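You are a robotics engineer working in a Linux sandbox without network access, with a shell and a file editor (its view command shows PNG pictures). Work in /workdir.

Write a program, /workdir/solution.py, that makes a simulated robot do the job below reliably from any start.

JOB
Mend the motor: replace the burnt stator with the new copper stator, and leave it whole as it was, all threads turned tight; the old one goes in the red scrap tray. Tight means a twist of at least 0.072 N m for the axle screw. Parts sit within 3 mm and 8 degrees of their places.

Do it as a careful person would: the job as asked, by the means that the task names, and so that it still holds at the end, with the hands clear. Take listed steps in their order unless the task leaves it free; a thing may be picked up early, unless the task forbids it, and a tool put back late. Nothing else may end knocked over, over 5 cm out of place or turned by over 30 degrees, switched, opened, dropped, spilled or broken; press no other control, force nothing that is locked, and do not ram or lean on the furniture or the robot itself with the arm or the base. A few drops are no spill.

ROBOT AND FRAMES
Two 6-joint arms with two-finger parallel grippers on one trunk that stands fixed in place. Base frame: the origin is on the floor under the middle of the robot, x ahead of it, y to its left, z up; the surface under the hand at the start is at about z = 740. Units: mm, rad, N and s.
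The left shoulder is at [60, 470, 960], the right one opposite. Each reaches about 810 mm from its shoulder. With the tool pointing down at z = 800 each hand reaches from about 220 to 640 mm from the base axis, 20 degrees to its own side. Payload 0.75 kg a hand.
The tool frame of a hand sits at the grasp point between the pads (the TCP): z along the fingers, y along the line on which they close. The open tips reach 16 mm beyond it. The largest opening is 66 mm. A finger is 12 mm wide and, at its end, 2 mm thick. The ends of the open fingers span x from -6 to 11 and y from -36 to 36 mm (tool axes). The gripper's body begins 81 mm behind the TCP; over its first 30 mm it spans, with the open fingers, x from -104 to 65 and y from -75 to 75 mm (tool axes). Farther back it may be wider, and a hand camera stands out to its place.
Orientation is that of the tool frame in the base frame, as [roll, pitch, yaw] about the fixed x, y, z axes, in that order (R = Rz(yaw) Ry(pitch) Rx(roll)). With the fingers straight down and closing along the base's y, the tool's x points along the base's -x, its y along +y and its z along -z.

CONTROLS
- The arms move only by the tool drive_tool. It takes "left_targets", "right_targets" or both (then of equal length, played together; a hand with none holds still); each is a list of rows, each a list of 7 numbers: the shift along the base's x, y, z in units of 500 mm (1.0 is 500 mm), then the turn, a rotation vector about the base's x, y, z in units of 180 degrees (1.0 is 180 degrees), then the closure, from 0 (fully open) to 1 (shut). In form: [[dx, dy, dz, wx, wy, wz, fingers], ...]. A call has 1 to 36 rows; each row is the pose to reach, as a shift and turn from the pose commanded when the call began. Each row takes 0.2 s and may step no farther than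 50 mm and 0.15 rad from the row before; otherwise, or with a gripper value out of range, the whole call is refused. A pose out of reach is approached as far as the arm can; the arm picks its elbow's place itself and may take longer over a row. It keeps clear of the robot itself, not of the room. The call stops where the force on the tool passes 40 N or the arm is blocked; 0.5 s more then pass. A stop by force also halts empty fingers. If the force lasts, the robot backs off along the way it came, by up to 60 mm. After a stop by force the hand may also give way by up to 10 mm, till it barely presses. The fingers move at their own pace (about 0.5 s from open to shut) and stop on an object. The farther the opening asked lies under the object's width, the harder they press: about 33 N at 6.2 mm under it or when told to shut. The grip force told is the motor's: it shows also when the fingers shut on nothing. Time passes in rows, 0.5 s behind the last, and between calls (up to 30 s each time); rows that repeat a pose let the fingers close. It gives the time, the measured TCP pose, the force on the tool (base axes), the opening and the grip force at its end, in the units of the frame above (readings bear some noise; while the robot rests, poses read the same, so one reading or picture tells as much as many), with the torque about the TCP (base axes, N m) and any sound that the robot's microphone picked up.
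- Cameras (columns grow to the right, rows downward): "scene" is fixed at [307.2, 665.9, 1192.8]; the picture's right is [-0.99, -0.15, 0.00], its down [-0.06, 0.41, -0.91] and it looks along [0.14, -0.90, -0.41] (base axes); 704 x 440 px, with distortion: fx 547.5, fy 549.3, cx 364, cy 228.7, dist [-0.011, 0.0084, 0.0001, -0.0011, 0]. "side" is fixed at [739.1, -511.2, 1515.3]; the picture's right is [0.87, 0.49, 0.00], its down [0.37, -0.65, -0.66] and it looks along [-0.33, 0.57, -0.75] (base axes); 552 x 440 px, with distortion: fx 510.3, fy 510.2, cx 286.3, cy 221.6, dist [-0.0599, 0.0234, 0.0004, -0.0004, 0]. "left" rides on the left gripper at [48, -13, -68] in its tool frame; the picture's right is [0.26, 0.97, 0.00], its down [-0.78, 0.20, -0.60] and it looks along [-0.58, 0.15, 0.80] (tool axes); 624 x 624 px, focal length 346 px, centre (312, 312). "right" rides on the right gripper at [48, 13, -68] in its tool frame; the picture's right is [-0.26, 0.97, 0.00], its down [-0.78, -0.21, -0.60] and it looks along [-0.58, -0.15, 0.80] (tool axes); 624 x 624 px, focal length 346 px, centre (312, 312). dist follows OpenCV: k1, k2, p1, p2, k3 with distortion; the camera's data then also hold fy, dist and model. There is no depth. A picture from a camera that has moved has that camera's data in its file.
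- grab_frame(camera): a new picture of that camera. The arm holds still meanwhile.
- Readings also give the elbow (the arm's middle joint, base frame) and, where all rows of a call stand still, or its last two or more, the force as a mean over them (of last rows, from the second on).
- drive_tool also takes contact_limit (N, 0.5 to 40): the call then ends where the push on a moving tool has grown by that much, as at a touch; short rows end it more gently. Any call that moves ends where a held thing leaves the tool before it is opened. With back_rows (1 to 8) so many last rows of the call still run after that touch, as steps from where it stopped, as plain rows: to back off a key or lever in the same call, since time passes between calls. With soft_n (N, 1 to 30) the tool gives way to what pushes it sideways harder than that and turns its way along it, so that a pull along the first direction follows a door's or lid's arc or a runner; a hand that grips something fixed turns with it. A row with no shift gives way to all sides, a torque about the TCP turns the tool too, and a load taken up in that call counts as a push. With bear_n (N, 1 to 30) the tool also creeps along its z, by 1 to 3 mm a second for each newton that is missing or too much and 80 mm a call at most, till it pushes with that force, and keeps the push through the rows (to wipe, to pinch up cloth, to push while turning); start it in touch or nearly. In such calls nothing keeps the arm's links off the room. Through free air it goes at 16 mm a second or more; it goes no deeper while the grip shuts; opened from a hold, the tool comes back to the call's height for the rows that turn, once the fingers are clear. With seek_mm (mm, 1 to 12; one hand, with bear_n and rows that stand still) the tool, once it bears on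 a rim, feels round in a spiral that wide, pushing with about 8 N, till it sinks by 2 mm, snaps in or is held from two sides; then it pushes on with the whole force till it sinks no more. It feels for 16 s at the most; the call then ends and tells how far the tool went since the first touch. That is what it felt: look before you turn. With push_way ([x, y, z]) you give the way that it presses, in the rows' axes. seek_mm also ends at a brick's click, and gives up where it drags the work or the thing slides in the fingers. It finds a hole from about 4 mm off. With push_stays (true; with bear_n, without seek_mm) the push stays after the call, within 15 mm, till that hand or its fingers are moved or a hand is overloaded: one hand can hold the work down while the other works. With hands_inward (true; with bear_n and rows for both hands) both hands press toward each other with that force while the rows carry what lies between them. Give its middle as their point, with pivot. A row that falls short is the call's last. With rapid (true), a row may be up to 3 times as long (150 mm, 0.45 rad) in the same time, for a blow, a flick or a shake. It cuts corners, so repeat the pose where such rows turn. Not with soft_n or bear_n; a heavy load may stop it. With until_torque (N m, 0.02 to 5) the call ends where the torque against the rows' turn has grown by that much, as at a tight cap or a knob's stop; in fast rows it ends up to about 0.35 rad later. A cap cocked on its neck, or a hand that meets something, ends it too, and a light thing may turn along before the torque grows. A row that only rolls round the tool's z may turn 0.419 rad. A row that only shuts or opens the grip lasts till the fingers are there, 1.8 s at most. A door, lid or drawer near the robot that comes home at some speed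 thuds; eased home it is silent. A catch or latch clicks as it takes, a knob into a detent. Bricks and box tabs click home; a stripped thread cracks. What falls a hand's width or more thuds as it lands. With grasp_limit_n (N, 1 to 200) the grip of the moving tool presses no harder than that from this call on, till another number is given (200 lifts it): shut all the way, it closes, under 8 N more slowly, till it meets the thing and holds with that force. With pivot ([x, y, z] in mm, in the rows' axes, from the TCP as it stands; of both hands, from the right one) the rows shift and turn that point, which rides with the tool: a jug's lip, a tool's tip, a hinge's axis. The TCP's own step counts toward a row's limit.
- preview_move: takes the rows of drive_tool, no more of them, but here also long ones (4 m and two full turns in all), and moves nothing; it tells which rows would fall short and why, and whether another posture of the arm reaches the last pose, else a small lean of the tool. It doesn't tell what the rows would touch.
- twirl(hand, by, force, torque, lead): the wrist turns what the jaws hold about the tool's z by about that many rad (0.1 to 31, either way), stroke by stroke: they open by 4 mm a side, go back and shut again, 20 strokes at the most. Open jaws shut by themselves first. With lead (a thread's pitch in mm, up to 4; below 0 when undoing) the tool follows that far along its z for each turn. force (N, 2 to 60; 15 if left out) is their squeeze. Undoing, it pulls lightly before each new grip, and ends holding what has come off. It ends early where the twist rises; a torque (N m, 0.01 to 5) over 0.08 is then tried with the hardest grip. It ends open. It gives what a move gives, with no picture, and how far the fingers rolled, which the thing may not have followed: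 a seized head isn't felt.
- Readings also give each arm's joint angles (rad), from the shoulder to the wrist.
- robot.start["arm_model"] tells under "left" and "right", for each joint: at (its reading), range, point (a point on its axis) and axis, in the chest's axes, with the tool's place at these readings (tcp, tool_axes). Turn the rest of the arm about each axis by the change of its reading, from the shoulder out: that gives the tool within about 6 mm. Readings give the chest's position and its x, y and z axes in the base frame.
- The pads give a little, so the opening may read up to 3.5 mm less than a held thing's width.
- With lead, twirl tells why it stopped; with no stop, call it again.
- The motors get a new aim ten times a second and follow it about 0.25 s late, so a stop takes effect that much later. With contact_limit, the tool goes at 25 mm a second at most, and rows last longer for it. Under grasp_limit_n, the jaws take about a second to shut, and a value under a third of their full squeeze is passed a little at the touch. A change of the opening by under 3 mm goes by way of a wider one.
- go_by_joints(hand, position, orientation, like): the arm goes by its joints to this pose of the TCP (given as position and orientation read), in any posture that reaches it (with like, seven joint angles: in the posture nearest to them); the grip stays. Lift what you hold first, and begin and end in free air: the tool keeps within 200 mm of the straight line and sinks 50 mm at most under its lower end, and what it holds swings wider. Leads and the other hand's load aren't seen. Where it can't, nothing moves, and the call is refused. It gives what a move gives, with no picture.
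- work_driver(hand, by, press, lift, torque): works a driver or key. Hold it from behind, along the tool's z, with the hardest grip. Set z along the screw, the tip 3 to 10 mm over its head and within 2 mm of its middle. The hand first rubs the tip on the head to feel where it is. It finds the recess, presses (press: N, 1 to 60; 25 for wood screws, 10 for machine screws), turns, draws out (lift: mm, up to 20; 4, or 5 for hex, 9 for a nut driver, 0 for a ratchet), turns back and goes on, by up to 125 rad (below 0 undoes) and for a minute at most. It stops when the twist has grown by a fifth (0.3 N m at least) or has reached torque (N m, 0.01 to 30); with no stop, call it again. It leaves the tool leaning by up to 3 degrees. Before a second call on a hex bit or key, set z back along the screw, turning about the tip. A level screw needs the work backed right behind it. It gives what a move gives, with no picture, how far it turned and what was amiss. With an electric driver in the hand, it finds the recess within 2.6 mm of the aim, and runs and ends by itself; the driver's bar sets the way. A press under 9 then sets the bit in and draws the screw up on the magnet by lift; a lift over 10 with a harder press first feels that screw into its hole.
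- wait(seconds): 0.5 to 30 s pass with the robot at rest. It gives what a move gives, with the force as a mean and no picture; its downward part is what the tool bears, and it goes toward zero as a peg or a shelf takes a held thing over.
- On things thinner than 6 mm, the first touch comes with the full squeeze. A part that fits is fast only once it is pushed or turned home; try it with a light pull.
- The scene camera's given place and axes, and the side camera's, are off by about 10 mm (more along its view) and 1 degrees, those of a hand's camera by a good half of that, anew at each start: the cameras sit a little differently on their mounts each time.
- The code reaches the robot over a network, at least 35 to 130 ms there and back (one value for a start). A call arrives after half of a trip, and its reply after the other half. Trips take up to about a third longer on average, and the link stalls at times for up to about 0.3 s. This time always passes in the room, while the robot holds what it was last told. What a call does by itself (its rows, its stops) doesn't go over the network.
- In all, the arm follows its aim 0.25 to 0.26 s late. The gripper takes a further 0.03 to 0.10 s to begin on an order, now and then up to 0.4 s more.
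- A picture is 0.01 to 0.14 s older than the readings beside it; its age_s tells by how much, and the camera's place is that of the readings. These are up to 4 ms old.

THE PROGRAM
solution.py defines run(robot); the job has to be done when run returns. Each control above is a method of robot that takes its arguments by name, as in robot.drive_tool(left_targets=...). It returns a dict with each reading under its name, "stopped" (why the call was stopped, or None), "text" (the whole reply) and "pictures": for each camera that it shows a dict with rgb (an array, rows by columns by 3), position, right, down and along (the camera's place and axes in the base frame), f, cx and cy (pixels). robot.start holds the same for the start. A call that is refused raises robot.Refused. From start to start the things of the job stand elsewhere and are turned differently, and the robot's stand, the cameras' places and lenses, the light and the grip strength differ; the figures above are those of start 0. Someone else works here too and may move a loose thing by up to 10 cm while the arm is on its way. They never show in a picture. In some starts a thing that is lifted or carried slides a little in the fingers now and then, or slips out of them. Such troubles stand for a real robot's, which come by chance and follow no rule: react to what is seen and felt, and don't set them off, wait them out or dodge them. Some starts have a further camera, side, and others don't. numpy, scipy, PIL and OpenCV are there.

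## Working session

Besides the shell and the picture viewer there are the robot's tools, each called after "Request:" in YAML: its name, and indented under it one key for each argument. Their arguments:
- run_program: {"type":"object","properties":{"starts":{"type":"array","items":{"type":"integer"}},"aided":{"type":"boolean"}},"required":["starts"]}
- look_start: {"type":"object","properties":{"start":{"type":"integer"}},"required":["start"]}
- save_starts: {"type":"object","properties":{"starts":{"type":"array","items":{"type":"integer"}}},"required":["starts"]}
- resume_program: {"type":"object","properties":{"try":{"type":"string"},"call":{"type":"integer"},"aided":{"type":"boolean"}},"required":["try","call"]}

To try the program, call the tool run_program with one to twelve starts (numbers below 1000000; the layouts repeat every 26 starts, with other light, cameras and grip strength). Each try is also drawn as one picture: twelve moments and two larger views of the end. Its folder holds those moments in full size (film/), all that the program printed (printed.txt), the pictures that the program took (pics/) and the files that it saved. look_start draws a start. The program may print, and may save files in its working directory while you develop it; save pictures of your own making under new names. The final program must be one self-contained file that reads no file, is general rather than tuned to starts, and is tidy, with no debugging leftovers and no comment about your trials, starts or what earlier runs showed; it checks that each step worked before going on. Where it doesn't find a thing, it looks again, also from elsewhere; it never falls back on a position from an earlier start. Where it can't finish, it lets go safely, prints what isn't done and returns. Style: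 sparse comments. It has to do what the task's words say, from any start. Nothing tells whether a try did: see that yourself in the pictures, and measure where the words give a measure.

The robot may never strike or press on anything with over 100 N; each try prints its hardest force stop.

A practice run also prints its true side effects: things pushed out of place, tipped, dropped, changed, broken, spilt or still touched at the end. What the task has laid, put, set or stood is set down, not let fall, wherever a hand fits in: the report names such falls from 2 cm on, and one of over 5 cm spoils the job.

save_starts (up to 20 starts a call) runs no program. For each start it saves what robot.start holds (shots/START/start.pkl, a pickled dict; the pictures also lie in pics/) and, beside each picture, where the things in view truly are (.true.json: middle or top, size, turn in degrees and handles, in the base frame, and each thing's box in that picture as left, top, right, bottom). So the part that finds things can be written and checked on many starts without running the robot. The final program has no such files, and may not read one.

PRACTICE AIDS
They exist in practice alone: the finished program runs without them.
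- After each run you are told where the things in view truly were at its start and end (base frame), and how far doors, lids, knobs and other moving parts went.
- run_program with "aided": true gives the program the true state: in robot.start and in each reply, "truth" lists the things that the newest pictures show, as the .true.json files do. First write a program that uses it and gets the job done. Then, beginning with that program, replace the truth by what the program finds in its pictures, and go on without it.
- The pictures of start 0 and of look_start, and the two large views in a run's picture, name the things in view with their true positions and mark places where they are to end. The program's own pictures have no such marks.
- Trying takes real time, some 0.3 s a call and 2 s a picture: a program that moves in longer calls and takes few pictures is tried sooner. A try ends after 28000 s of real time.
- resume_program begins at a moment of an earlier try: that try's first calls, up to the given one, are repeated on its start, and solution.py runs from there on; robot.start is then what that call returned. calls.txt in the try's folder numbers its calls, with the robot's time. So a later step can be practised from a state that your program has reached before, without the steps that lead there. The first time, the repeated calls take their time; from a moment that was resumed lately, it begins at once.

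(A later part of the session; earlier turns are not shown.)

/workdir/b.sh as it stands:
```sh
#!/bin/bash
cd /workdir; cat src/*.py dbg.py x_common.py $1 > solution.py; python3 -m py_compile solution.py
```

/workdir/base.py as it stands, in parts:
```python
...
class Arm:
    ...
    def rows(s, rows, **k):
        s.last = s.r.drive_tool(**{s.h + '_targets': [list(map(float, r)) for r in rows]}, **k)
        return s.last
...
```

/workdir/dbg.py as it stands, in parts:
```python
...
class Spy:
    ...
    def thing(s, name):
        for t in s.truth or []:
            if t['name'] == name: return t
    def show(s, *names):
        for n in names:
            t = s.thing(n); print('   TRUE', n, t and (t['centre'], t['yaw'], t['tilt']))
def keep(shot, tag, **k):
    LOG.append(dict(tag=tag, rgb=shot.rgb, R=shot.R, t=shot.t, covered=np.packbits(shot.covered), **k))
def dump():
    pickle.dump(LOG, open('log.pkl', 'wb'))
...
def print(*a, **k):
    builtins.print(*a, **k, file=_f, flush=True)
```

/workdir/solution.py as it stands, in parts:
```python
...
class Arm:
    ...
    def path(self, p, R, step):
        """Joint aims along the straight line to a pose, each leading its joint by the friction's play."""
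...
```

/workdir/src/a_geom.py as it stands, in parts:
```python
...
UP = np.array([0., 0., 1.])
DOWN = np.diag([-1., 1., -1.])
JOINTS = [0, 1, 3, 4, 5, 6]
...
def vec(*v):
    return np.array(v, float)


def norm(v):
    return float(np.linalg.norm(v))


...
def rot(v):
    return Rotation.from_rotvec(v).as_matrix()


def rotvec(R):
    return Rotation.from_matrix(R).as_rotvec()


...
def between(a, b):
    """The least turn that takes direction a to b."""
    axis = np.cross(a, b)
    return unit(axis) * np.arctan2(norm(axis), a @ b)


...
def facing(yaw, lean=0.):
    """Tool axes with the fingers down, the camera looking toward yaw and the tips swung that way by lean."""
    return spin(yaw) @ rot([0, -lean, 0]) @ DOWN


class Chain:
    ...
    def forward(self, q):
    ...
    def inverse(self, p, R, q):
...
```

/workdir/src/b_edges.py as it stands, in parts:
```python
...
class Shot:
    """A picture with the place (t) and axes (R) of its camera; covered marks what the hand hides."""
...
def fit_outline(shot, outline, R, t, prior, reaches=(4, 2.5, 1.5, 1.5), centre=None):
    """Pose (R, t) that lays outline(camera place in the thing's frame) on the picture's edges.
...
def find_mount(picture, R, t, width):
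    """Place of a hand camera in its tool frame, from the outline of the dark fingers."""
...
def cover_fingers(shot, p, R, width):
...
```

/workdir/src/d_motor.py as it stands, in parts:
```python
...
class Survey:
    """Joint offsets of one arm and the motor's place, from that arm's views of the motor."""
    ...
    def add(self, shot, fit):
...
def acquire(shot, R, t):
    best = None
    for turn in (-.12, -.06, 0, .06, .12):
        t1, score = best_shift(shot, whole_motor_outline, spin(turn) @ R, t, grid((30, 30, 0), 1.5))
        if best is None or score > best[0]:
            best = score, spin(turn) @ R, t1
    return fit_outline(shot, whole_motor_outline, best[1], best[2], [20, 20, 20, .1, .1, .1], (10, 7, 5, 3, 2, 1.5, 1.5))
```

```bash
cd /workdir && python3 - <<'E'
import pickle,numpy as np
d=pickle.load(open('shots/1/start.pkl','rb'))
m=d['arm_model']['right']
for k in m: print(k,np.round(np.array(m[k]),3).tolist())
print(d.keys())
E
cat runs/007_start1/out.txt | tail -40 | cut -c1-400; ls runs/007_start1; cat runs/007_start1/calls.txt | tail -8
```

```text
at [0.342, 0.238, 0.0, 1.451, 0.001, 1.466, 0.34]
range [[-3.054, 3.054], [-1.815, 1.222], [0.0, 0.0], [0.035, 3.107], [-3.054, 3.054], [-1.833, 2.199], [-3.054, 3.054]]
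point [[60.0, -470.0, -48.1], [60.0, -470.0, 0.0], [60.0, -470.0, 0.0], [181.2, -426.9, 277.5], [368.3, -360.4, 253.8], [461.9, -327.1, 242.0], [460.6, -327.5, 137.3]]
axis [[0.0, 0.0, 1.0], [-0.335, 0.942, 0.0], [0.0, 0.0, 0.0], [-0.335, 0.942, 0.0], [0.936, 0.333, -0.118], [-0.335, 0.942, 0.001], [-0.013, -0.004, -1.0]]
calls.txt
film
film.png
log.pkl
pics
printed.txt
solution.py
30 71.9 s twirl
31 72.0 s grab_frame
32 74.1 s twirl
33 74.2 s grab_frame
34 76.3 s twirl
35 76.4 s grab_frame
36 98.0 s twirl
37 98.0 s grab_frameTraceback (most recent call last):
    return bound(*args, **kwds)
numpy._core._exceptions._UFuncOutputCastingError: Cannot cast ufunc 'multiply' output from dtype('float64') to dtype('bool') with casting rule 'same_kind'

During handling of the above exception, another exception occurred:

Traceback (most recent call last):
  File "<stdin>", line 4, in <module>
numpy._core._exceptions._UFuncOutputCastingError: Cannot cast ufunc 'multiply' output from dtype('float64') to dtype('bool') with casting rule 'same_kind'
cat: runs/007_start1/out.txt: No such file or directory
```

```bash
cd /workdir && cp src/c_arm.py dev/c_arm_old.py && cat > src/c_arm.py <<'E'


# Per joint, rad: half the play that friction leaves about the command, and the sag under the arm's weight.
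PLAY = vec(2.5, 14, 6, 4, 5, 4) / 1000
SAG = vec(0, -20, -12, 0, 3, 0) / 1000
RUN_UP = vec(6, 12, 10, 12, 12, 12) / 1000
OPEN = 66.


class Arm:
    """One arm, in true coordinates: readings corrected by the joint offsets that the pictures reveal."""

    def __init__(self, robot, hand, state):
        self.robot, self.hand, self.state = robot, hand, state
        self.chain = Chain(robot.start['arm_model'][hand], np.array(robot.start['chest position']))
        self.offsets, self.sag, self.heading = np.zeros(6), SAG.copy(), np.zeros(6)
        self.aim = self.q
        self.closure = 0.
        nominal = Shot(robot.start['pictures'][hand])
        p, R = self.read_pose()
        self.given_mount = self.mount = (R.T @ nominal.R, R.T @ (nominal.t - p))

    def reading(self, name):
        return self.state[f'{self.hand}_{name}']

    def read_pose(self):
        return np.array(self.reading('position'), float), Rotation.from_euler('xyz', self.reading('orientation')).as_matrix()

    @property
    def q(self):
        return self.chain.inverse(*self.read_pose(), np.array(self.reading('joint angles'))[JOINTS])

    @property
    def pose(self):
        return self.chain.forward(self.q + self.offsets)[:2]

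    @property
    def p(self):
        return self.pose[0]

    @property
    def R(self):
        return self.pose[1]

    @property
    def width(self):
        return self.reading('gripper_width')

    def joints_for(self, p, R, near=None):
        return self.chain.inverse(p, R, (self.q if near is None else near) + self.offsets) - self.offsets

    def note(self, reply):
        self.state.update({k: v for k, v in reply.items() if k.startswith(('left_', 'right_')) or k == 't'})
        return reply

    def jump(self, p, R):
        """Go to a pose by the joints, which also makes the commanded pose known exactly."""
        aim = self.joints_for(p, R) + self.sag
        p, R, _ = self.chain.forward(aim)
        self.note(self.robot.go_by_joints(hand=self.hand, position=p.tolist(), like=np.insert(aim, 2, 0).tolist(),
                                          orientation=Rotation.from_matrix(R).as_euler('xyz').tolist()))
        self.aim = aim

    def play(self, aims, closures=None, **options):
        """Send joint aims as rows of drive_tool; a step that is too long for a row is split."""
        closures = [self.closure] * len(aims) if closures is None else closures
        steps, last = [], self.aim
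        for aim, closure in zip(aims, closures):
            (p0, R0, _), (p1, R1, _) = self.chain.forward(last), self.chain.forward(aim)
            if np.abs(aim - last)[:5].max() < 1e-9:
                parts = int(abs(aim[5] - last[5]) / .415) + 1
            else:
                parts = int(max(norm(p1 - p0) / 46, norm(rotvec(R1 @ R0.T)) / .14, np.abs(aim - last).max() / .4)) + 1
            steps += [(last + (aim - last) * i / parts, closure) for i in range(1, parts + 1)]
            last = aim
        while steps:
            (p0, R0, _), rows = self.chain.forward(self.aim), []
            for aim, closure in steps[:36]:
                p, R, _ = self.chain.forward(aim)
                rows.append([*((p - p0) / 500).tolist(), *(rotvec(R @ R0.T) / np.pi).tolist(), float(closure)])
            reply = self.note(self.robot.drive_tool(**{self.hand + '_targets': rows}, **options))
            self.aim, self.closure, steps = aim, closure, steps[36:]
            if reply['stopped']:
                self.aim = self.q + self.sag
                break
        return reply

    def line(self, p0, R0, p, R, step):
        """Joint angles along the straight line between two poses, both ends included."""
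        turn = rotvec(R @ R0.T)
        count = int(max(norm(p - p0) / step, norm(turn) / .13)) + 1
        qs = [self.joints_for(p0, R0)]
        for s in np.arange(1, count + 1) / count:
            qs.append(self.joints_for(p0 + s * (p - p0), rot(s * turn) @ R0, qs[-1]))
        return qs

    def lead(self, qs):
        """Aims that take the joints through these angles in spite of sag and friction."""
        aims = []
        for before, q in zip(qs, qs[1:]):
            self.heading = np.where(np.abs(q - before) > 4e-4, np.sign(q - before), self.heading)
            aims.append(q + self.sag + self.heading * PLAY)
        return aims

    def learn(self, q, gain, moved=True):
        self.sag = self.sag + gain * np.clip(q - self.q, -.03, .03) * moved

    def move(self, p, R=None, step=42., **options):
        qs = self.line(*self.pose, np.array(p, float), self.R if R is None else R, step)
        return self.play(self.lead(qs), **options)

    def shift(self, d, step=42., **options):
        return self.move(self.p + d, step=step, **options)

    def land(self, p, R, side=.5, height=1., tries=6, rise=12.):
        """Come down on a pose till it is met; friction repeats only when each joint arrives the same way."""
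        goal = self.joints_for(p, R)
        back = self.joints_for(p + rise * UP, R, goal) - goal
        back = np.where(np.abs(back) > RUN_UP / 2, np.sign(back), 1) * np.maximum(np.abs(back), RUN_UP)
        for i in range(tries):
            qs = self.line(*self.pose, p + rise * UP, R, 42)[:-1] + [goal + back * s for s in (1, 1, .6, .25, 0)]
            self.play(self.lead(qs))
            self.learn(goal, (.8, .6, .5)[min(i, 2)])
            miss = self.p - p
            if norm(miss[:2]) < side and abs(miss[2]) < height:
                return True
        return False

    def grip(self, width, **options):
        return self.play([self.aim], [float(np.clip(1 - width / OPEN, 0, 1))], **options)

    def roll(self, angle, **options):
        return self.play([np.r_[self.aim[:5], angle]], **options)

    def calibrate_camera(self, picture):
        R, t, share = find_mount(picture, *self.given_mount, self.width)
        if share > .85:
            self.mount = (R, t)
        return share > .85

    def picture(self):
        return self.robot.grab_frame(camera=self.hand)['pictures'][self.hand]

    def look(self, picture=None):
        p, R = self.pose
        shot = Shot(picture or self.picture(), R @ self.mount[0], p + R @ self.mount[1])
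        shot.q = self.q
        cover_fingers(shot, p, R, self.width)
        return shot
E
cat > x_common.py <<'E'
import os
HIST = []
_play = Arm.play
def _p(self, aims, closures=None, **o):
    r = _play(self, aims, closures, **o)
    HIST.append((self.hand, self.aim.copy(), self.q, np.r_[self.reading('contact_force'), self.reading('torque')], self.heading.copy(), self.sag.copy(), self.state['t']))
    return r
Arm.play = _p
_land = Arm.land
def _l(self, p, R, **k):
    t = self.state['t']; n = len(HIST); r = _land(self, p, R, **k); print('   land', r, len(HIST) - n, 'miss', self.p - p, np.degrees(rotvec(self.R @ R.T)), 'sag', (self.sag * 1000).round(0), '%.1fs' % (self.state['t'] - t)); return r
Arm.land = _l
def save(robot, tag, *objs):
    for o in objs:
        if hasattr(o, 'robot'): o.robot = None
    pickle.dump((robot.n, objs), open('state_%s.pkl' % tag, 'wb')); print('SAVED', tag, 'call', robot.n)
    for o in objs:
        if hasattr(o, 'robot'): o.robot = robot
def load(robot, path):
    import __main__
    class U(pickle.Unpickler):
        def find_class(s, m, n): return globals()[n] if n in globals() and isinstance(globals()[n], type) and not m.startswith(('numpy', 'scipy')) else super().find_class(m, n)
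    robot = Spy(robot); robot.n, objs = U(open(path, 'rb')).load()
    for o in objs:
        if hasattr(o, 'robot'): o.robot = robot
    return (robot, *objs)
def setup(robot):
    robot = Spy(robot); state = {k: v for k, v in robot.start.items() if k.startswith(('left_', 'right_'))}
    a, l = Arm(robot, 'right', state), Arm(robot, 'left', state)
    print(a.calibrate_camera(robot.start['pictures']['right']), l.calibrate_camera(robot.start['pictures']['left']))
    l.jump(vec(330, 330, 1000), facing(0))
    m = np.array(robot.thing('rotor bell')['centre']); m[2] = 750
    S = Survey(a, np.eye(3), m)
    a.jump(np.r_[a.p[:2], 1000], facing(0))
    for i, (d, yaw, lean) in enumerate((([-50, -30, 200], 0, .1), ([-90, -40, 150], .3, .25), ([-20, -30, 160], -.5, -.05), ([-10, 0, 115], 0, 0))):
        a.move(S.t + d, facing(yaw, lean)); s = a.look()
        f = acquire(s, S.R, S.t); print('view', f.share, f.count, f.t - S.t, np.degrees(rotvec(f.R @ S.R.T)))
        S.add(s, f); print('   ', S.t, np.degrees(a.offsets))
    return robot, a, l, S
def check(a, S, outline, tag=''):
    s = a.look(); f = fit_outline(s, outline, S.R, S.t, [1.5, 1.5, 1.5, .003, .003, .01]); keep(s, tag, mt=f.t, mR=f.R, p=a.p, Rt=a.R, w=a.width)
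    print('check', tag, '%.2f' % f.share, f.count, f.t - S.t, np.degrees(rotvec(f.R @ S.R.T)), 'tcp', a.p - f.t, 'F', a.reading('contact_force')); return f
def finish():
    dump(); pickle.dump(HIST, open('hist.pkl', 'wb'))
E
cat > e8.py <<'E'
def run(robot):
    try: main(robot)
    finally: finish()
def main(robot):
    print(os.getcwd(), os.path.exists('/workdir/b.sh'))
    robot, a, l, S = setup(robot)
    a.grip(24)
    a.land(S.t + [0, 0, 92], DOWN); f = check(a, S, whole_motor_outline, 'above')
    a.roll(2.9); a.heading[5] = 1; R = a.R; R = rot(between(R[:, 2], -UP)) @ R
    a.land(f.t + [0, 0, 84.5] - 1.5 * R[:, 0], R, height=.6); f = check(a, S, whole_motor_outline, 'ready')
    save(robot, 'ready', a, l, S)
    for i in range(6):
        a.grip(0); w0 = a.width; p0 = a.p - f.t
        a.roll(2.4); t0 = a.reading('torque')[2], a.aim[5] - a.q[5]
        a.roll(-2.9); print(i, 'w', w0, a.width, 'p', p0, a.p - f.t, 'T', t0, a.reading('torque')[2], a.aim[5] - a.q[5], 'F', a.reading('contact_force'), a.state['t'])
        a.grip(24); check(a, S, whole_motor_outline, 's%d' % i); robot.show('axle screw', 'brass cup washer', 'rotor bell')
        a.roll(2.9)
    save(robot, 'six', a, l, S)
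E
./b.sh e8.py
```

```text
(no output)
```

Request:
run_program:
  starts: [1]
  aided: true

```text
start 1: the program crashed; ended at 29 s after 22 calls; force stops 0; side effects: none; picture: runs/010_start1/film.png
truly, at the start (base frame, mm): copper stator middle [356.0, -189.0, 749.0], turned 160.0 degrees; ball bearing middle [465.0, -150.0, 798.0], turned -90.0 degrees; rotor bell middle [465.0, -150.0, 792.0], turned -90.0 degrees; brass cup washer middle [465.0, -150.0, 812.0], turned -90.0 degrees; axle screw middle [465.0, -150.0, 811.0], turned -90.0 degrees; burnt stator middle [465.0, -150.0, 784.0], turned -90.0 degrees; scrap top [340.0, 75.0, 744.0], turned -105.0 degrees; yellow screwdriver middle [381.0, -322.0, 824.0], turned -113.0 degrees; red scrap tray middle [340.0, 75.0, 756.0], turned -105.0 degrees; screwdriver holder middle [389.0, -303.0, 768.0], turned -113.0 degrees; stator holder middle [480.0, 65.0, 749.0], turned -90.0 degrees; motor leaflet middle [764.0, -214.0, 873.0], turned -79.0 degrees
truly, at the end (base frame, mm): copper stator middle [356.0, -189.0, 749.0], turned 160.0 degrees; ball bearing middle [465.0, -150.0, 798.0], turned -90.0 degrees; rotor bell middle [465.0, -150.0, 792.0], turned -90.0 degrees; brass cup washer middle [465.0, -150.0, 812.0], turned -90.0 degrees; axle screw middle [465.0, -150.0, 811.0], turned -90.0 degrees; burnt stator middle [465.0, -150.0, 784.0], turned -90.0 degrees; scrap top [340.0, 75.0, 744.0], turned -105.0 degrees; yellow screwdriver middle [381.0, -322.0, 824.0], turned -113.0 degrees; screwdriver holder middle [389.0, -303.0, 768.0], turned -113.0 degrees; stator holder middle [480.0, 65.0, 749.0], turned -90.0 degrees; red scrap tray middle [340.0, 75.0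, 756.0], turned -105.0 degrees; motor leaflet middle [764.0, -214.0, 873.0], turned -79.0 degrees
Traceback (most recent call last):
  File "solution.py", line 559, in run
    try: main(robot)
         ~~~~^^^^^^^
  File "solution.py", line 568, in main
    save(robot, 'ready', a, l, S)
    ~~~~^^^^^^^^^^^^^^^^^^^^^^^^^
  File "solution.py", line 529, in save
    pickle.dump((robot.n, objs), open('state_%s.pkl' % tag, 'wb')); print('SAVED', tag, 'call', robot.n)
    ~~~~~~~~~~~^^^^^^^^^^^^^^^^^^^^^^^^^^^^^^^^^^^^^^^^^^^^^^^^^^^
_pickle.PicklingError: Can't pickle <class '<run_path>.Arm'>: import of module '<run_path>' failed
```

```bash
cd /workdir && cat $(ls -d runs/* | tail -1)/out.txt | cut -c1-260
```

```text
/workdir/runs/010_start1 True
True True
view 1.0 131 [-7.91 -3.26 -2.39] [ 0.73  2.52 -3.07]
    [ 475.04 -157.02  750.34] [ 0.    0.21 -0.32 -2.3  -1.26 -0.1 ]
view 1.0 117 [ 0.1  -0.88  0.3 ] [ 0.22 -0.11 -0.11]
    [ 475.31 -156.29  750.65] [ 0.    0.33 -0.52 -2.29 -1.2  -0.94]
view 0.9485294117647058 129 [ 0.3  -0.32 -0.15] [-0.34 -0.02 -0.06]
    [ 474.51 -154.65  751.28] [ 0.01  0.25 -0.54 -2.08 -1.2  -1.88]
view 0.9104477611940298 122 [ 0.   -0.04  0.26] [ 0.09 -0.48  0.43]
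    [ 474.1  -154.63  750.75] [ 0.02  0.33 -0.57 -2.05 -1.17 -1.92]
   land True 4 miss [-0.06  0.13  0.26] [ 0.13 -0.19  0.21] sag [ -0. -21.  -6.   3.  -1.  -1.] 6.4s
check above 0.79 103 [ 0.37 -0.15 -0.84] [ 0.01 -0.1  -0.03] tcp [-0.44  0.29 93.1 ] F [1.2, 0.8, 2.3]
   land True 4 miss [-0.07  0.44  0.29] [ 0.03 -0.13  0.1 ] sag [  1. -22.  -4.   1.  -3.   4.] 6.5s
check ready 0.87 96 [1.04 0.36 0.7 ] [-0.06 -0.03 -0.22] tcp [-1.63 -1.28 83.25] F [1.8, 1.2, 3.9]
```

```bash
cd /workdir && python3 - <<'E'
s=open('x_common.py').read()
s=s.replace("import os\n","import os, sys, types\n_G = globals()\ndef _reg():\n    m = types.ModuleType(_G['__name__']); m.__dict__.update(_G); sys.modules[_G['__name__']] = m\n")
s=s.replace("def save(robot, tag, *objs):\n","def save(robot, tag, *objs):\n    _reg()\n")
i=s.index("    import __main__"); j=s.index("    for o in objs:",i)
s=s[:i]+"    _reg(); robot = Spy(robot); robot.n, objs = pickle.load(open(path, 'rb'))\n"+s[j:]
open('x_common.py','w').write(s)
E
./b.sh e8.py; cat > o.sh <<'E'
#!/bin/bash
cat $(ls -d /workdir/runs/* | tail -1)/out.txt | cut -c1-${1:-240}
E
chmod +x o.sh
```

```text
(no output)
```

Request:
run_program:
  starts: [1]
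  aided: true

```text
start 1: the program ran to its end; ended at 83 s after 55 calls; force stops 0; side effects: none; picture: runs/011_start1/film.png
truly, at the start (base frame, mm): copper stator middle [356.0, -189.0, 749.0], turned 160.0 degrees; ball bearing middle [465.0, -150.0, 798.0], turned -90.0 degrees; rotor bell middle [465.0, -150.0, 792.0], turned -90.0 degrees; brass cup washer middle [465.0, -150.0, 812.0], turned -90.0 degrees; axle screw middle [465.0, -150.0, 811.0], turned -90.0 degrees; burnt stator middle [465.0, -150.0, 784.0], turned -90.0 degrees; scrap top [340.0, 75.0, 744.0], turned -105.0 degrees; yellow screwdriver middle [381.0, -322.0, 824.0], turned -113.0 degrees; red scrap tray middle [340.0, 75.0, 756.0], turned -105.0 degrees; screwdriver holder middle [389.0, -303.0, 768.0], turned -113.0 degrees; stator holder middle [480.0, 65.0, 749.0], turned -90.0 degrees; motor leaflet middle [764.0, -214.0, 873.0], turned -79.0 degrees
truly, at the end (base frame, mm): copper stator middle [356.0, -189.0, 749.0], turned 160.0 degrees; ball bearing middle [465.0, -150.0, 798.0], turned -87.0 degrees; rotor bell middle [465.0, -150.0, 792.0], turned -87.0 degrees; brass cup washer middle [465.0, -150.0, 812.0], turned 109.0 degrees; axle screw middle [465.0, -150.0, 811.0], turned -121.0 degrees; burnt stator middle [465.0, -150.0, 784.0], turned -90.0 degrees; scrap top [340.0, 75.0, 744.0], turned -105.0 degrees; yellow screwdriver middle [381.0, -322.0, 824.0], turned -113.0 degrees; screwdriver holder middle [389.0, -303.0, 768.0], turned -113.0 degrees; stator holder middle [480.0, 65.0, 749.0], turned -90.0 degrees; red scrap tray middle [340.0, 75.0, 756.0], turned -105.0 degrees; motor leaflet middle [764.0, -214.0, 873.0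], turned -79.0 degrees
```

```bash
cd /workdir && ./o.sh | tail -n +11
```

```text
   land True 4 miss [-0.11  0.01 -0.14] [-0.23  0.16 -0.09] sag [  1. -22.  -6.  -0.  -1.  -1.] 6.4s
check above 0.81 105 [ 0.8  -0.57 -1.17] [-0.   -0.05 -0.1 ] tcp [-0.91  0.57 93.03] F [0.0, 0.3, 3.0]
   land True 1 miss [ 0.4  -0.2   0.46] [ 0.03 -0.08  0.16] sag [  1. -21.  -6.   0.  -1.   2.] 1.6s
check ready 0.86 94 [0.99 0.06 0.62] [ 0.02 -0.02 -0.31] tcp [-0.68 -2.03 83.17] F [-0.6, -1.2, 2.2]
SAVED ready call 19
0 w 7.4 7.2 p [-1.47 -1.59 82.39] [-1.67 -1.19 82.98] T (0.05, np.float64(-0.005202034203484196)) 0.01 -0.005051089350213367 F [-4.5, -2.3, 6.6] 28.8
check s0 0.81 99 [ 0.1   0.33 -0.97] [ 0.2  -0.04 -0.33] tcp [ 0.6  -3.09 83.79] F [1.1, 1.2, 3.1]
   TRUE axle screw ([465.0, -150.0, 811.0], -120.0, 0)
   TRUE brass cup washer ([465.0, -150.0, 812.0], -90.0, 0)
   TRUE rotor bell ([465.0, -150.0, 792.0], -90.0, 0)
1 w 16.5 16.5 p [-1.5  -3.02 80.06] [-2.09 -1.07 79.69] T (0.01, np.float64(-0.008273102242664976)) 0.01 -0.006139045884121064 F [1.9, 1.5, 3.4] 38.5
check s1 0.78 93 [-0.06  0.12 -1.21] [ 0.08  0.   -0.31] tcp [-0.25 -3.27 81.1 ] F [3.4, 2.7, 1.8]
   TRUE axle screw ([465.0, -150.0, 811.0], -121.0, 0)
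   TRUE brass cup washer ([465.0, -150.0, 812.0], -109.0, 0)
   TRUE rotor bell ([465.0, -150.0, 792.0], -87.0, 0)
2 w 16.8 16.6 p [-2.49 -3.51 78.75] [-2.49 -1.57 78.97] T (0.04, np.float64(-0.006540236065257776)) -0.03 -0.009933361994236112 F [-5.9, -4.2, 1.1] 48.6
check s2 0.79 95 [ 0.09  0.24 -1.27] [ 0.09  0.03 -0.32] tcp [-0.49 -3.09 80.76] F [-1.5, -1.6, 0.6]
   TRUE axle screw ([465.0, -150.0, 811.0], -121.0, 0)
   TRUE brass cup washer ([465.0, -150.0, 812.0], -156.0, 0)
   TRUE rotor bell ([465.0, -150.0, 792.0], -87.0, 0)
3 w 17.0 17.1 p [-2.09 -3.02 78.64] [-2.49 -1.37 78.67] T (0.02, np.float64(-0.006917565425855976)) 0.01 -0.01218328900984389 F [-1.4, -0.6, 2.6] 58.4
check s3 0.75 90 [-0.1   0.32 -1.15] [ 0.12  0.03 -0.36] tcp [-0.21 -3.37 80.34] F [-2.7, -1.4, 0.3]
   TRUE axle screw ([465.0, -150.0, 811.0], -121.0, 0)
   TRUE brass cup washer ([465.0, -150.0, 812.0], 175.0, 0)
   TRUE rotor bell ([465.0, -150.0, 792.0], -87.0, 0)
4 w 17.4 17.4 p [-2.09 -3.51 78.15] [-2.79 -1.69 78.14] T (-0.04, np.float64(-0.009946971931412918)) -0.05 -0.009403997945326203 F [-0.1, 0.4, 4.3] 68.1
check s4 0.73 90 [-0.16  0.24 -1.15] [ 0.09  0.03 -0.34] tcp [-1.54 -2.67 79.93] F [0.2, 0.8, 1.2]
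   TRUE axle screw ([465.0, -150.0, 811.0], -121.0, 0)
   TRUE brass cup washer ([465.0, -150.0, 812.0], 145.0, 0)
   TRUE rotor bell ([465.0, -150.0, 792.0], -87.0, 0)
5 w 17.4 16.7 p [-2.19 -3.31 77.94] [-2.2  -1.49 78.16] T (0.0, np.float64(-0.008169179873948718)) 0.0 -0.0015545836353632048 F [4.0, 4.3, 0.3] 77.9
check s5 0.79 96 [-0.1   0.17 -1.28] [ 0.1   0.03 -0.35] tcp [-0.4  -2.61 79.67] F [-1.2, 0.3, 0.7]
   TRUE axle screw ([465.0, -150.0, 811.0], -121.0, 0)
   TRUE brass cup washer ([465.0, -150.0, 812.0], 114.0, 0)
   TRUE rotor bell ([465.0, -150.0, 792.0], -87.0, 0)
SAVED six call 55
```

```bash
cd /workdir && python3 dev/sheet.py - 2 1 0,0,624,624 0 1 2 7
```

```text
(no output)
```

View /workdir/m.png

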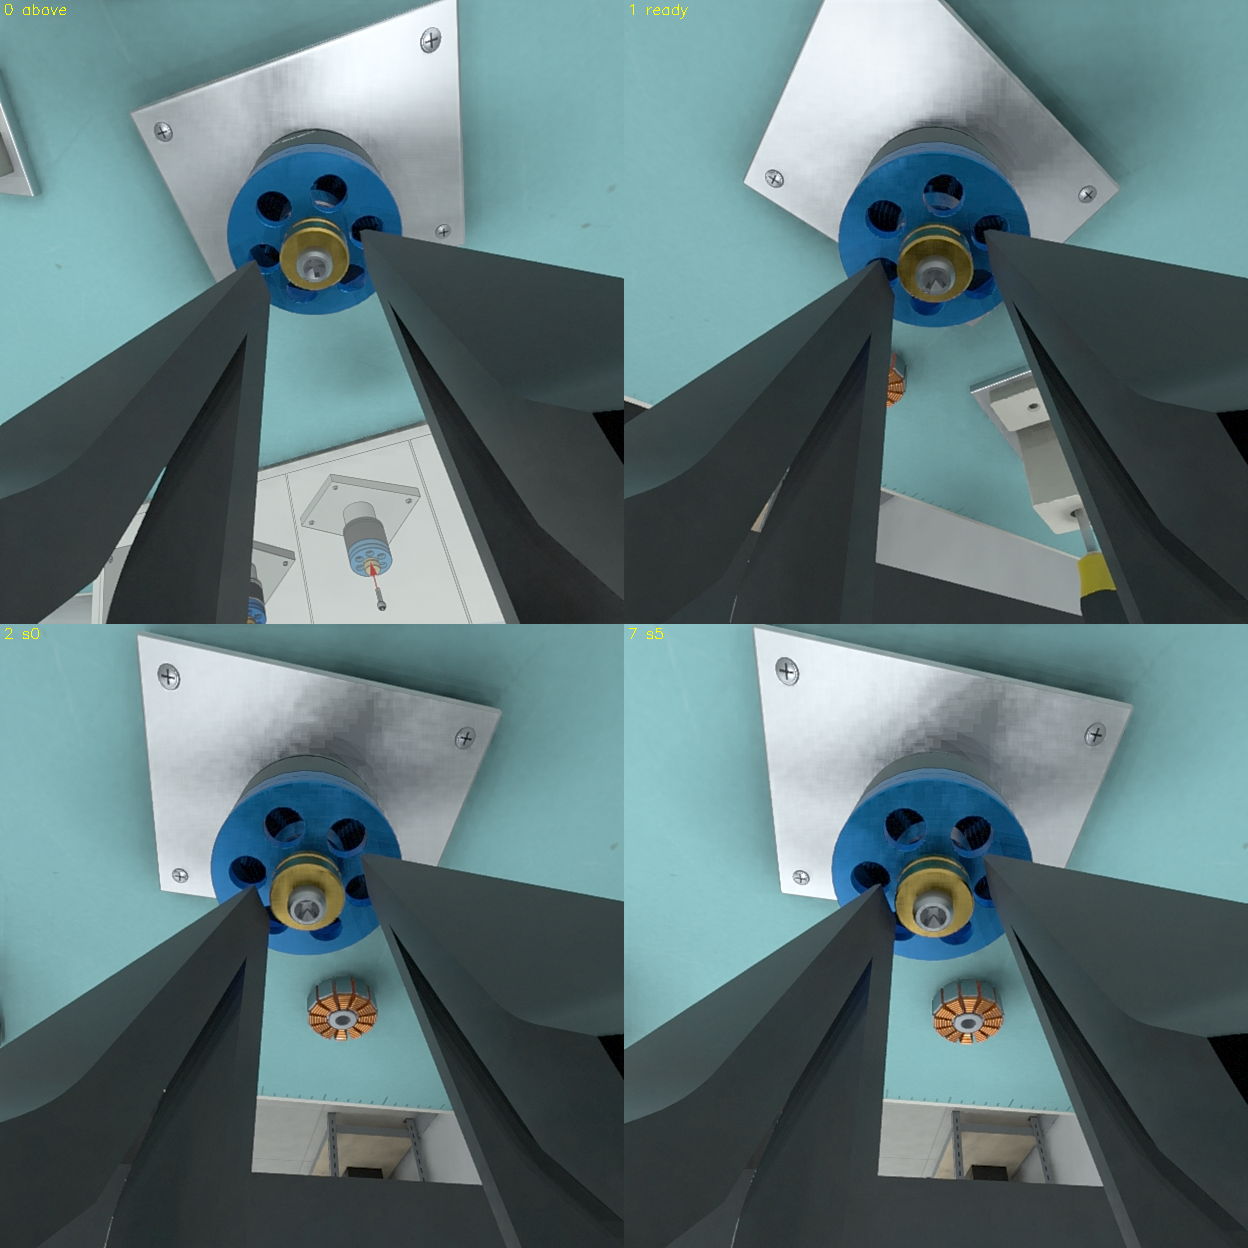

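```bash
cd /workdir && cat > e9.py <<'E'
def run(robot):
    try: main(robot)
    finally: finish()
def main(robot):
    robot, a, l, S = load(robot, '/workdir/runs/011_start1/state_ready.pkl')
    c = S.t + [.4, -.2, -.8]; R0 = a.R; R0 = rot(between(R0[:, 2], -UP)) @ R0
    z = 84.5
    def aim(z, j6):
        q = a.joints_for(c + [0, 0, z] - 1.5 * R0[:, 0], R0); return q, np.r_[(q + a.sag)[:5], j6]
    q, am = aim(z, 2.9); a.play([am])
    for i in range(9):
        a.grip(0); w0 = a.width; p0 = a.p - c
        a.roll(2.4); t0 = a.reading('torque')[2], a.aim[5] - a.q[5]
        a.roll(-2.9); print(i, 'w', w0, a.width, 'p', p0, a.p - c, 'T', np.array(t0), a.reading('torque')[2], 'F', a.reading('contact_force'), a.state['t'])
        a.grip(22); check(a, S, whole_motor_outline, 's%d' % i); robot.show('axle screw', 'brass cup washer')
        z += .5
        q, am = aim(z, -2.9); a.play([am, np.r_[am[:5], 2.9]]); a.learn(q, .5, vec(1, 1, 1, 1, 1, 0)); print('   miss', a.p - c - [0, 0, z] + 1.5 * R0[:, 0], a.sag * 1000)
        save(robot, 's%d' % i, a, l, S)
E
./b.sh e9.py
```

```text
(no output)
```

Request:
resume_program:
  try: "011_start1"
  call: 19
  aided: true

```text
start 1: the program ran to its end; ended at 114 s after 55 calls; force stops 0; side effects: none; picture: runs/012_start1/film.png
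truly, at the start (base frame, mm): copper stator middle [356.0, -189.0, 749.0], turned 160.0 degrees; ball bearing middle [465.0, -150.0, 798.0], turned -90.0 degrees; rotor bell middle [465.0, -150.0, 792.0], turned -90.0 degrees; brass cup washer middle [465.0, -150.0, 812.0], turned -90.0 degrees; axle screw middle [465.0, -150.0, 811.0], turned -90.0 degrees; burnt stator middle [465.0, -150.0, 784.0], turned -90.0 degrees; scrap top [340.0, 75.0, 744.0], turned -105.0 degrees; yellow screwdriver middle [381.0, -322.0, 824.0], turned -113.0 degrees; red scrap tray middle [340.0, 75.0, 756.0], turned -105.0 degrees; screwdriver holder middle [389.0, -303.0, 768.0], turned -113.0 degrees; stator holder middle [480.0, 65.0, 749.0], turned -90.0 degrees; motor leaflet middle [764.0, -214.0, 873.0], turned -79.0 degrees
truly, at the end (base frame, mm): copper stator middle [356.0, -189.0, 749.0], turned 160.0 degrees; ball bearing middle [465.0, -150.0, 798.0], turned -90.0 degrees; rotor bell middle [465.0, -150.0, 792.0], turned -90.0 degrees; brass cup washer middle [465.0, -150.0, 812.0], turned -90.0 degrees; axle screw middle [465.0, -150.0, 816.0], turned -7.0 degrees; burnt stator middle [465.0, -150.0, 784.0], turned -90.0 degrees; scrap top [340.0, 75.0, 744.0], turned -105.0 degrees; yellow screwdriver middle [381.0, -322.0, 824.0], turned -113.0 degrees; screwdriver holder middle [389.0, -303.0, 768.0], turned -113.0 degrees; stator holder middle [480.0, 65.0, 749.0], turned -90.0 degrees; red scrap tray middle [340.0, 75.0, 756.0], turned -105.0 degrees; motor leaflet middle [764.0, -214.0, 873.0], turned -79.0 degrees
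```

```bash
cd /workdir && ./o.sh | grep -v -e check -e SAVED; tail -3 runs/011_start1/calls.txt
```

```text
0 w 7.3 7.5 p [-0.68 -1.45 84.19] [-1.08 -0.85 84.79] T [-0.05 -0.01] 0.02 F [-2.5, -2.0, 0.0] 30.0
   TRUE axle screw ([465.0, -150.0, 811.0], -121.0, 0)
   TRUE brass cup washer ([465.0, -150.0, 812.0], -90.0, 0)
   miss [-0.69  0.75  0.17] [  0.69 -20.94  -5.95  -0.45  -1.6    2.05]
1 w 8.0 8.0 p [-0.59 -1.26 84.89] [-0.78 -0.95 85.79] T [ 0.03 -0.01] 0.0 F [-0.8, -1.0, -0.4] 39.9
   TRUE axle screw ([465.0, -150.0, 812.0], -151.0, 0)
   TRUE brass cup washer ([465.0, -150.0, 812.0], -90.0, 0)
   miss [0.11 0.37 0.  ] [  0.05 -20.7   -6.39   0.73  -0.3    2.05]
2 w 7.2 7.3 p [-0.39 -1.26 85.5 ] [-0.67 -0.75 86.21] T [ 0.01 -0.01] -0.04 F [-2.1, -1.2, -0.2] 50.2
   TRUE axle screw ([465.0, -150.0, 813.0], 180.0, 0)
   TRUE brass cup washer ([465.0, -150.0, 812.0], -90.0, 0)
   miss [0.41 0.24 0.79] [  0.05 -20.36  -5.61   0.88  -0.54   2.05]
3 w 7.4 7.3 p [-0.27 -1.19 86.87] [-0.57 -0.76 87.3 ] T [ 0.01 -0.01] -0.04 F [1.0, 1.7, 3.2] 60.1
   TRUE axle screw ([465.0, -150.0, 814.0], 145.0, 0)
   TRUE brass cup washer ([465.0, -150.0, 812.0], -90.0, 0)
   miss [0.11 0.35 0.8 ] [ -0.11 -19.03  -6.65   0.77   1.02   2.05]
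4 w 7.7 7.7 p [-0.37 -1.06 87.31] [-0.47 -0.97 88.09] T [ 0.01 -0.01] -0.03 F [0.2, 0.2, 3.6] 70.1
   TRUE axle screw ([465.0, -150.0, 814.0], 116.0, 0)
   TRUE brass cup washer ([465.0, -150.0, 812.0], -90.0, 0)
   miss [0.02 0.03 0.98] [  0.23 -17.64  -7.48  -0.21   1.54   2.05]
5 w 7.4 7.3 p [-0.57 -1.47 88.09] [-0.96 -0.87 88.89] T [ 0.04 -0.  ] 0.04 F [2.5, 2.0, 2.5] 80.0
   TRUE axle screw ([465.0, -150.0, 815.0], 89.0, 0)
   TRUE brass cup washer ([465.0, -150.0, 812.0], -90.0, 0)
   miss [ 0.03 -0.37  0.98] [  0.36 -16.69  -7.49   0.25   0.46   2.05]
6 w 7.5 7.4 p [-0.76 -1.59 88.47] [-0.86 -0.97 88.69] T [ 0.02 -0.01] -0.02 F [-0.6, -0.8, -0.3] 89.9
   TRUE axle screw ([465.0, -150.0, 816.0], 56.0, 0)
   TRUE brass cup washer ([465.0, -150.0, 812.0], -90.0, 0)
   miss [0.32 0.95 0.7 ] [ -0.16 -16.37  -6.83   0.18   1.32   2.05]
7 w 7.6 7.6 p [-0.46 -1.16 88.71] [-0.85 -0.67 89.18] T [ 0.04 -0.01] 0.02 F [-5.6, -4.2, -0.2] 99.7
   TRUE axle screw ([465.0, -150.0, 816.0], 29.0, 0)
   TRUE brass cup washer ([465.0, -150.0, 812.0], -90.0, 0)
   miss [-0.07  0.24 -0.02] [ -0.54 -16.61  -6.4    0.63   1.02   2.05]
8 w 7.5 7.4 p [-0.45 -1.67 88.59] [-1.25 -0.87 89.18] T [ 0.02 -0.  ] 0.03 F [-1.8, -1.2, -0.1] 109.7
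   TRUE axle screw ([465.0, -150.0, 816.0], -7.0, 0)
   TRUE brass cup washer ([465.0, -150.0, 812.0], -90.0, 0)
   miss [-0.16  0.34  0.18] [ -1.11 -17.03  -5.31   1.22  -0.25   2.05]
53 79.2 s drive_tool
54 79.3 s grab_frame
55 82.8 s drive_tool
```

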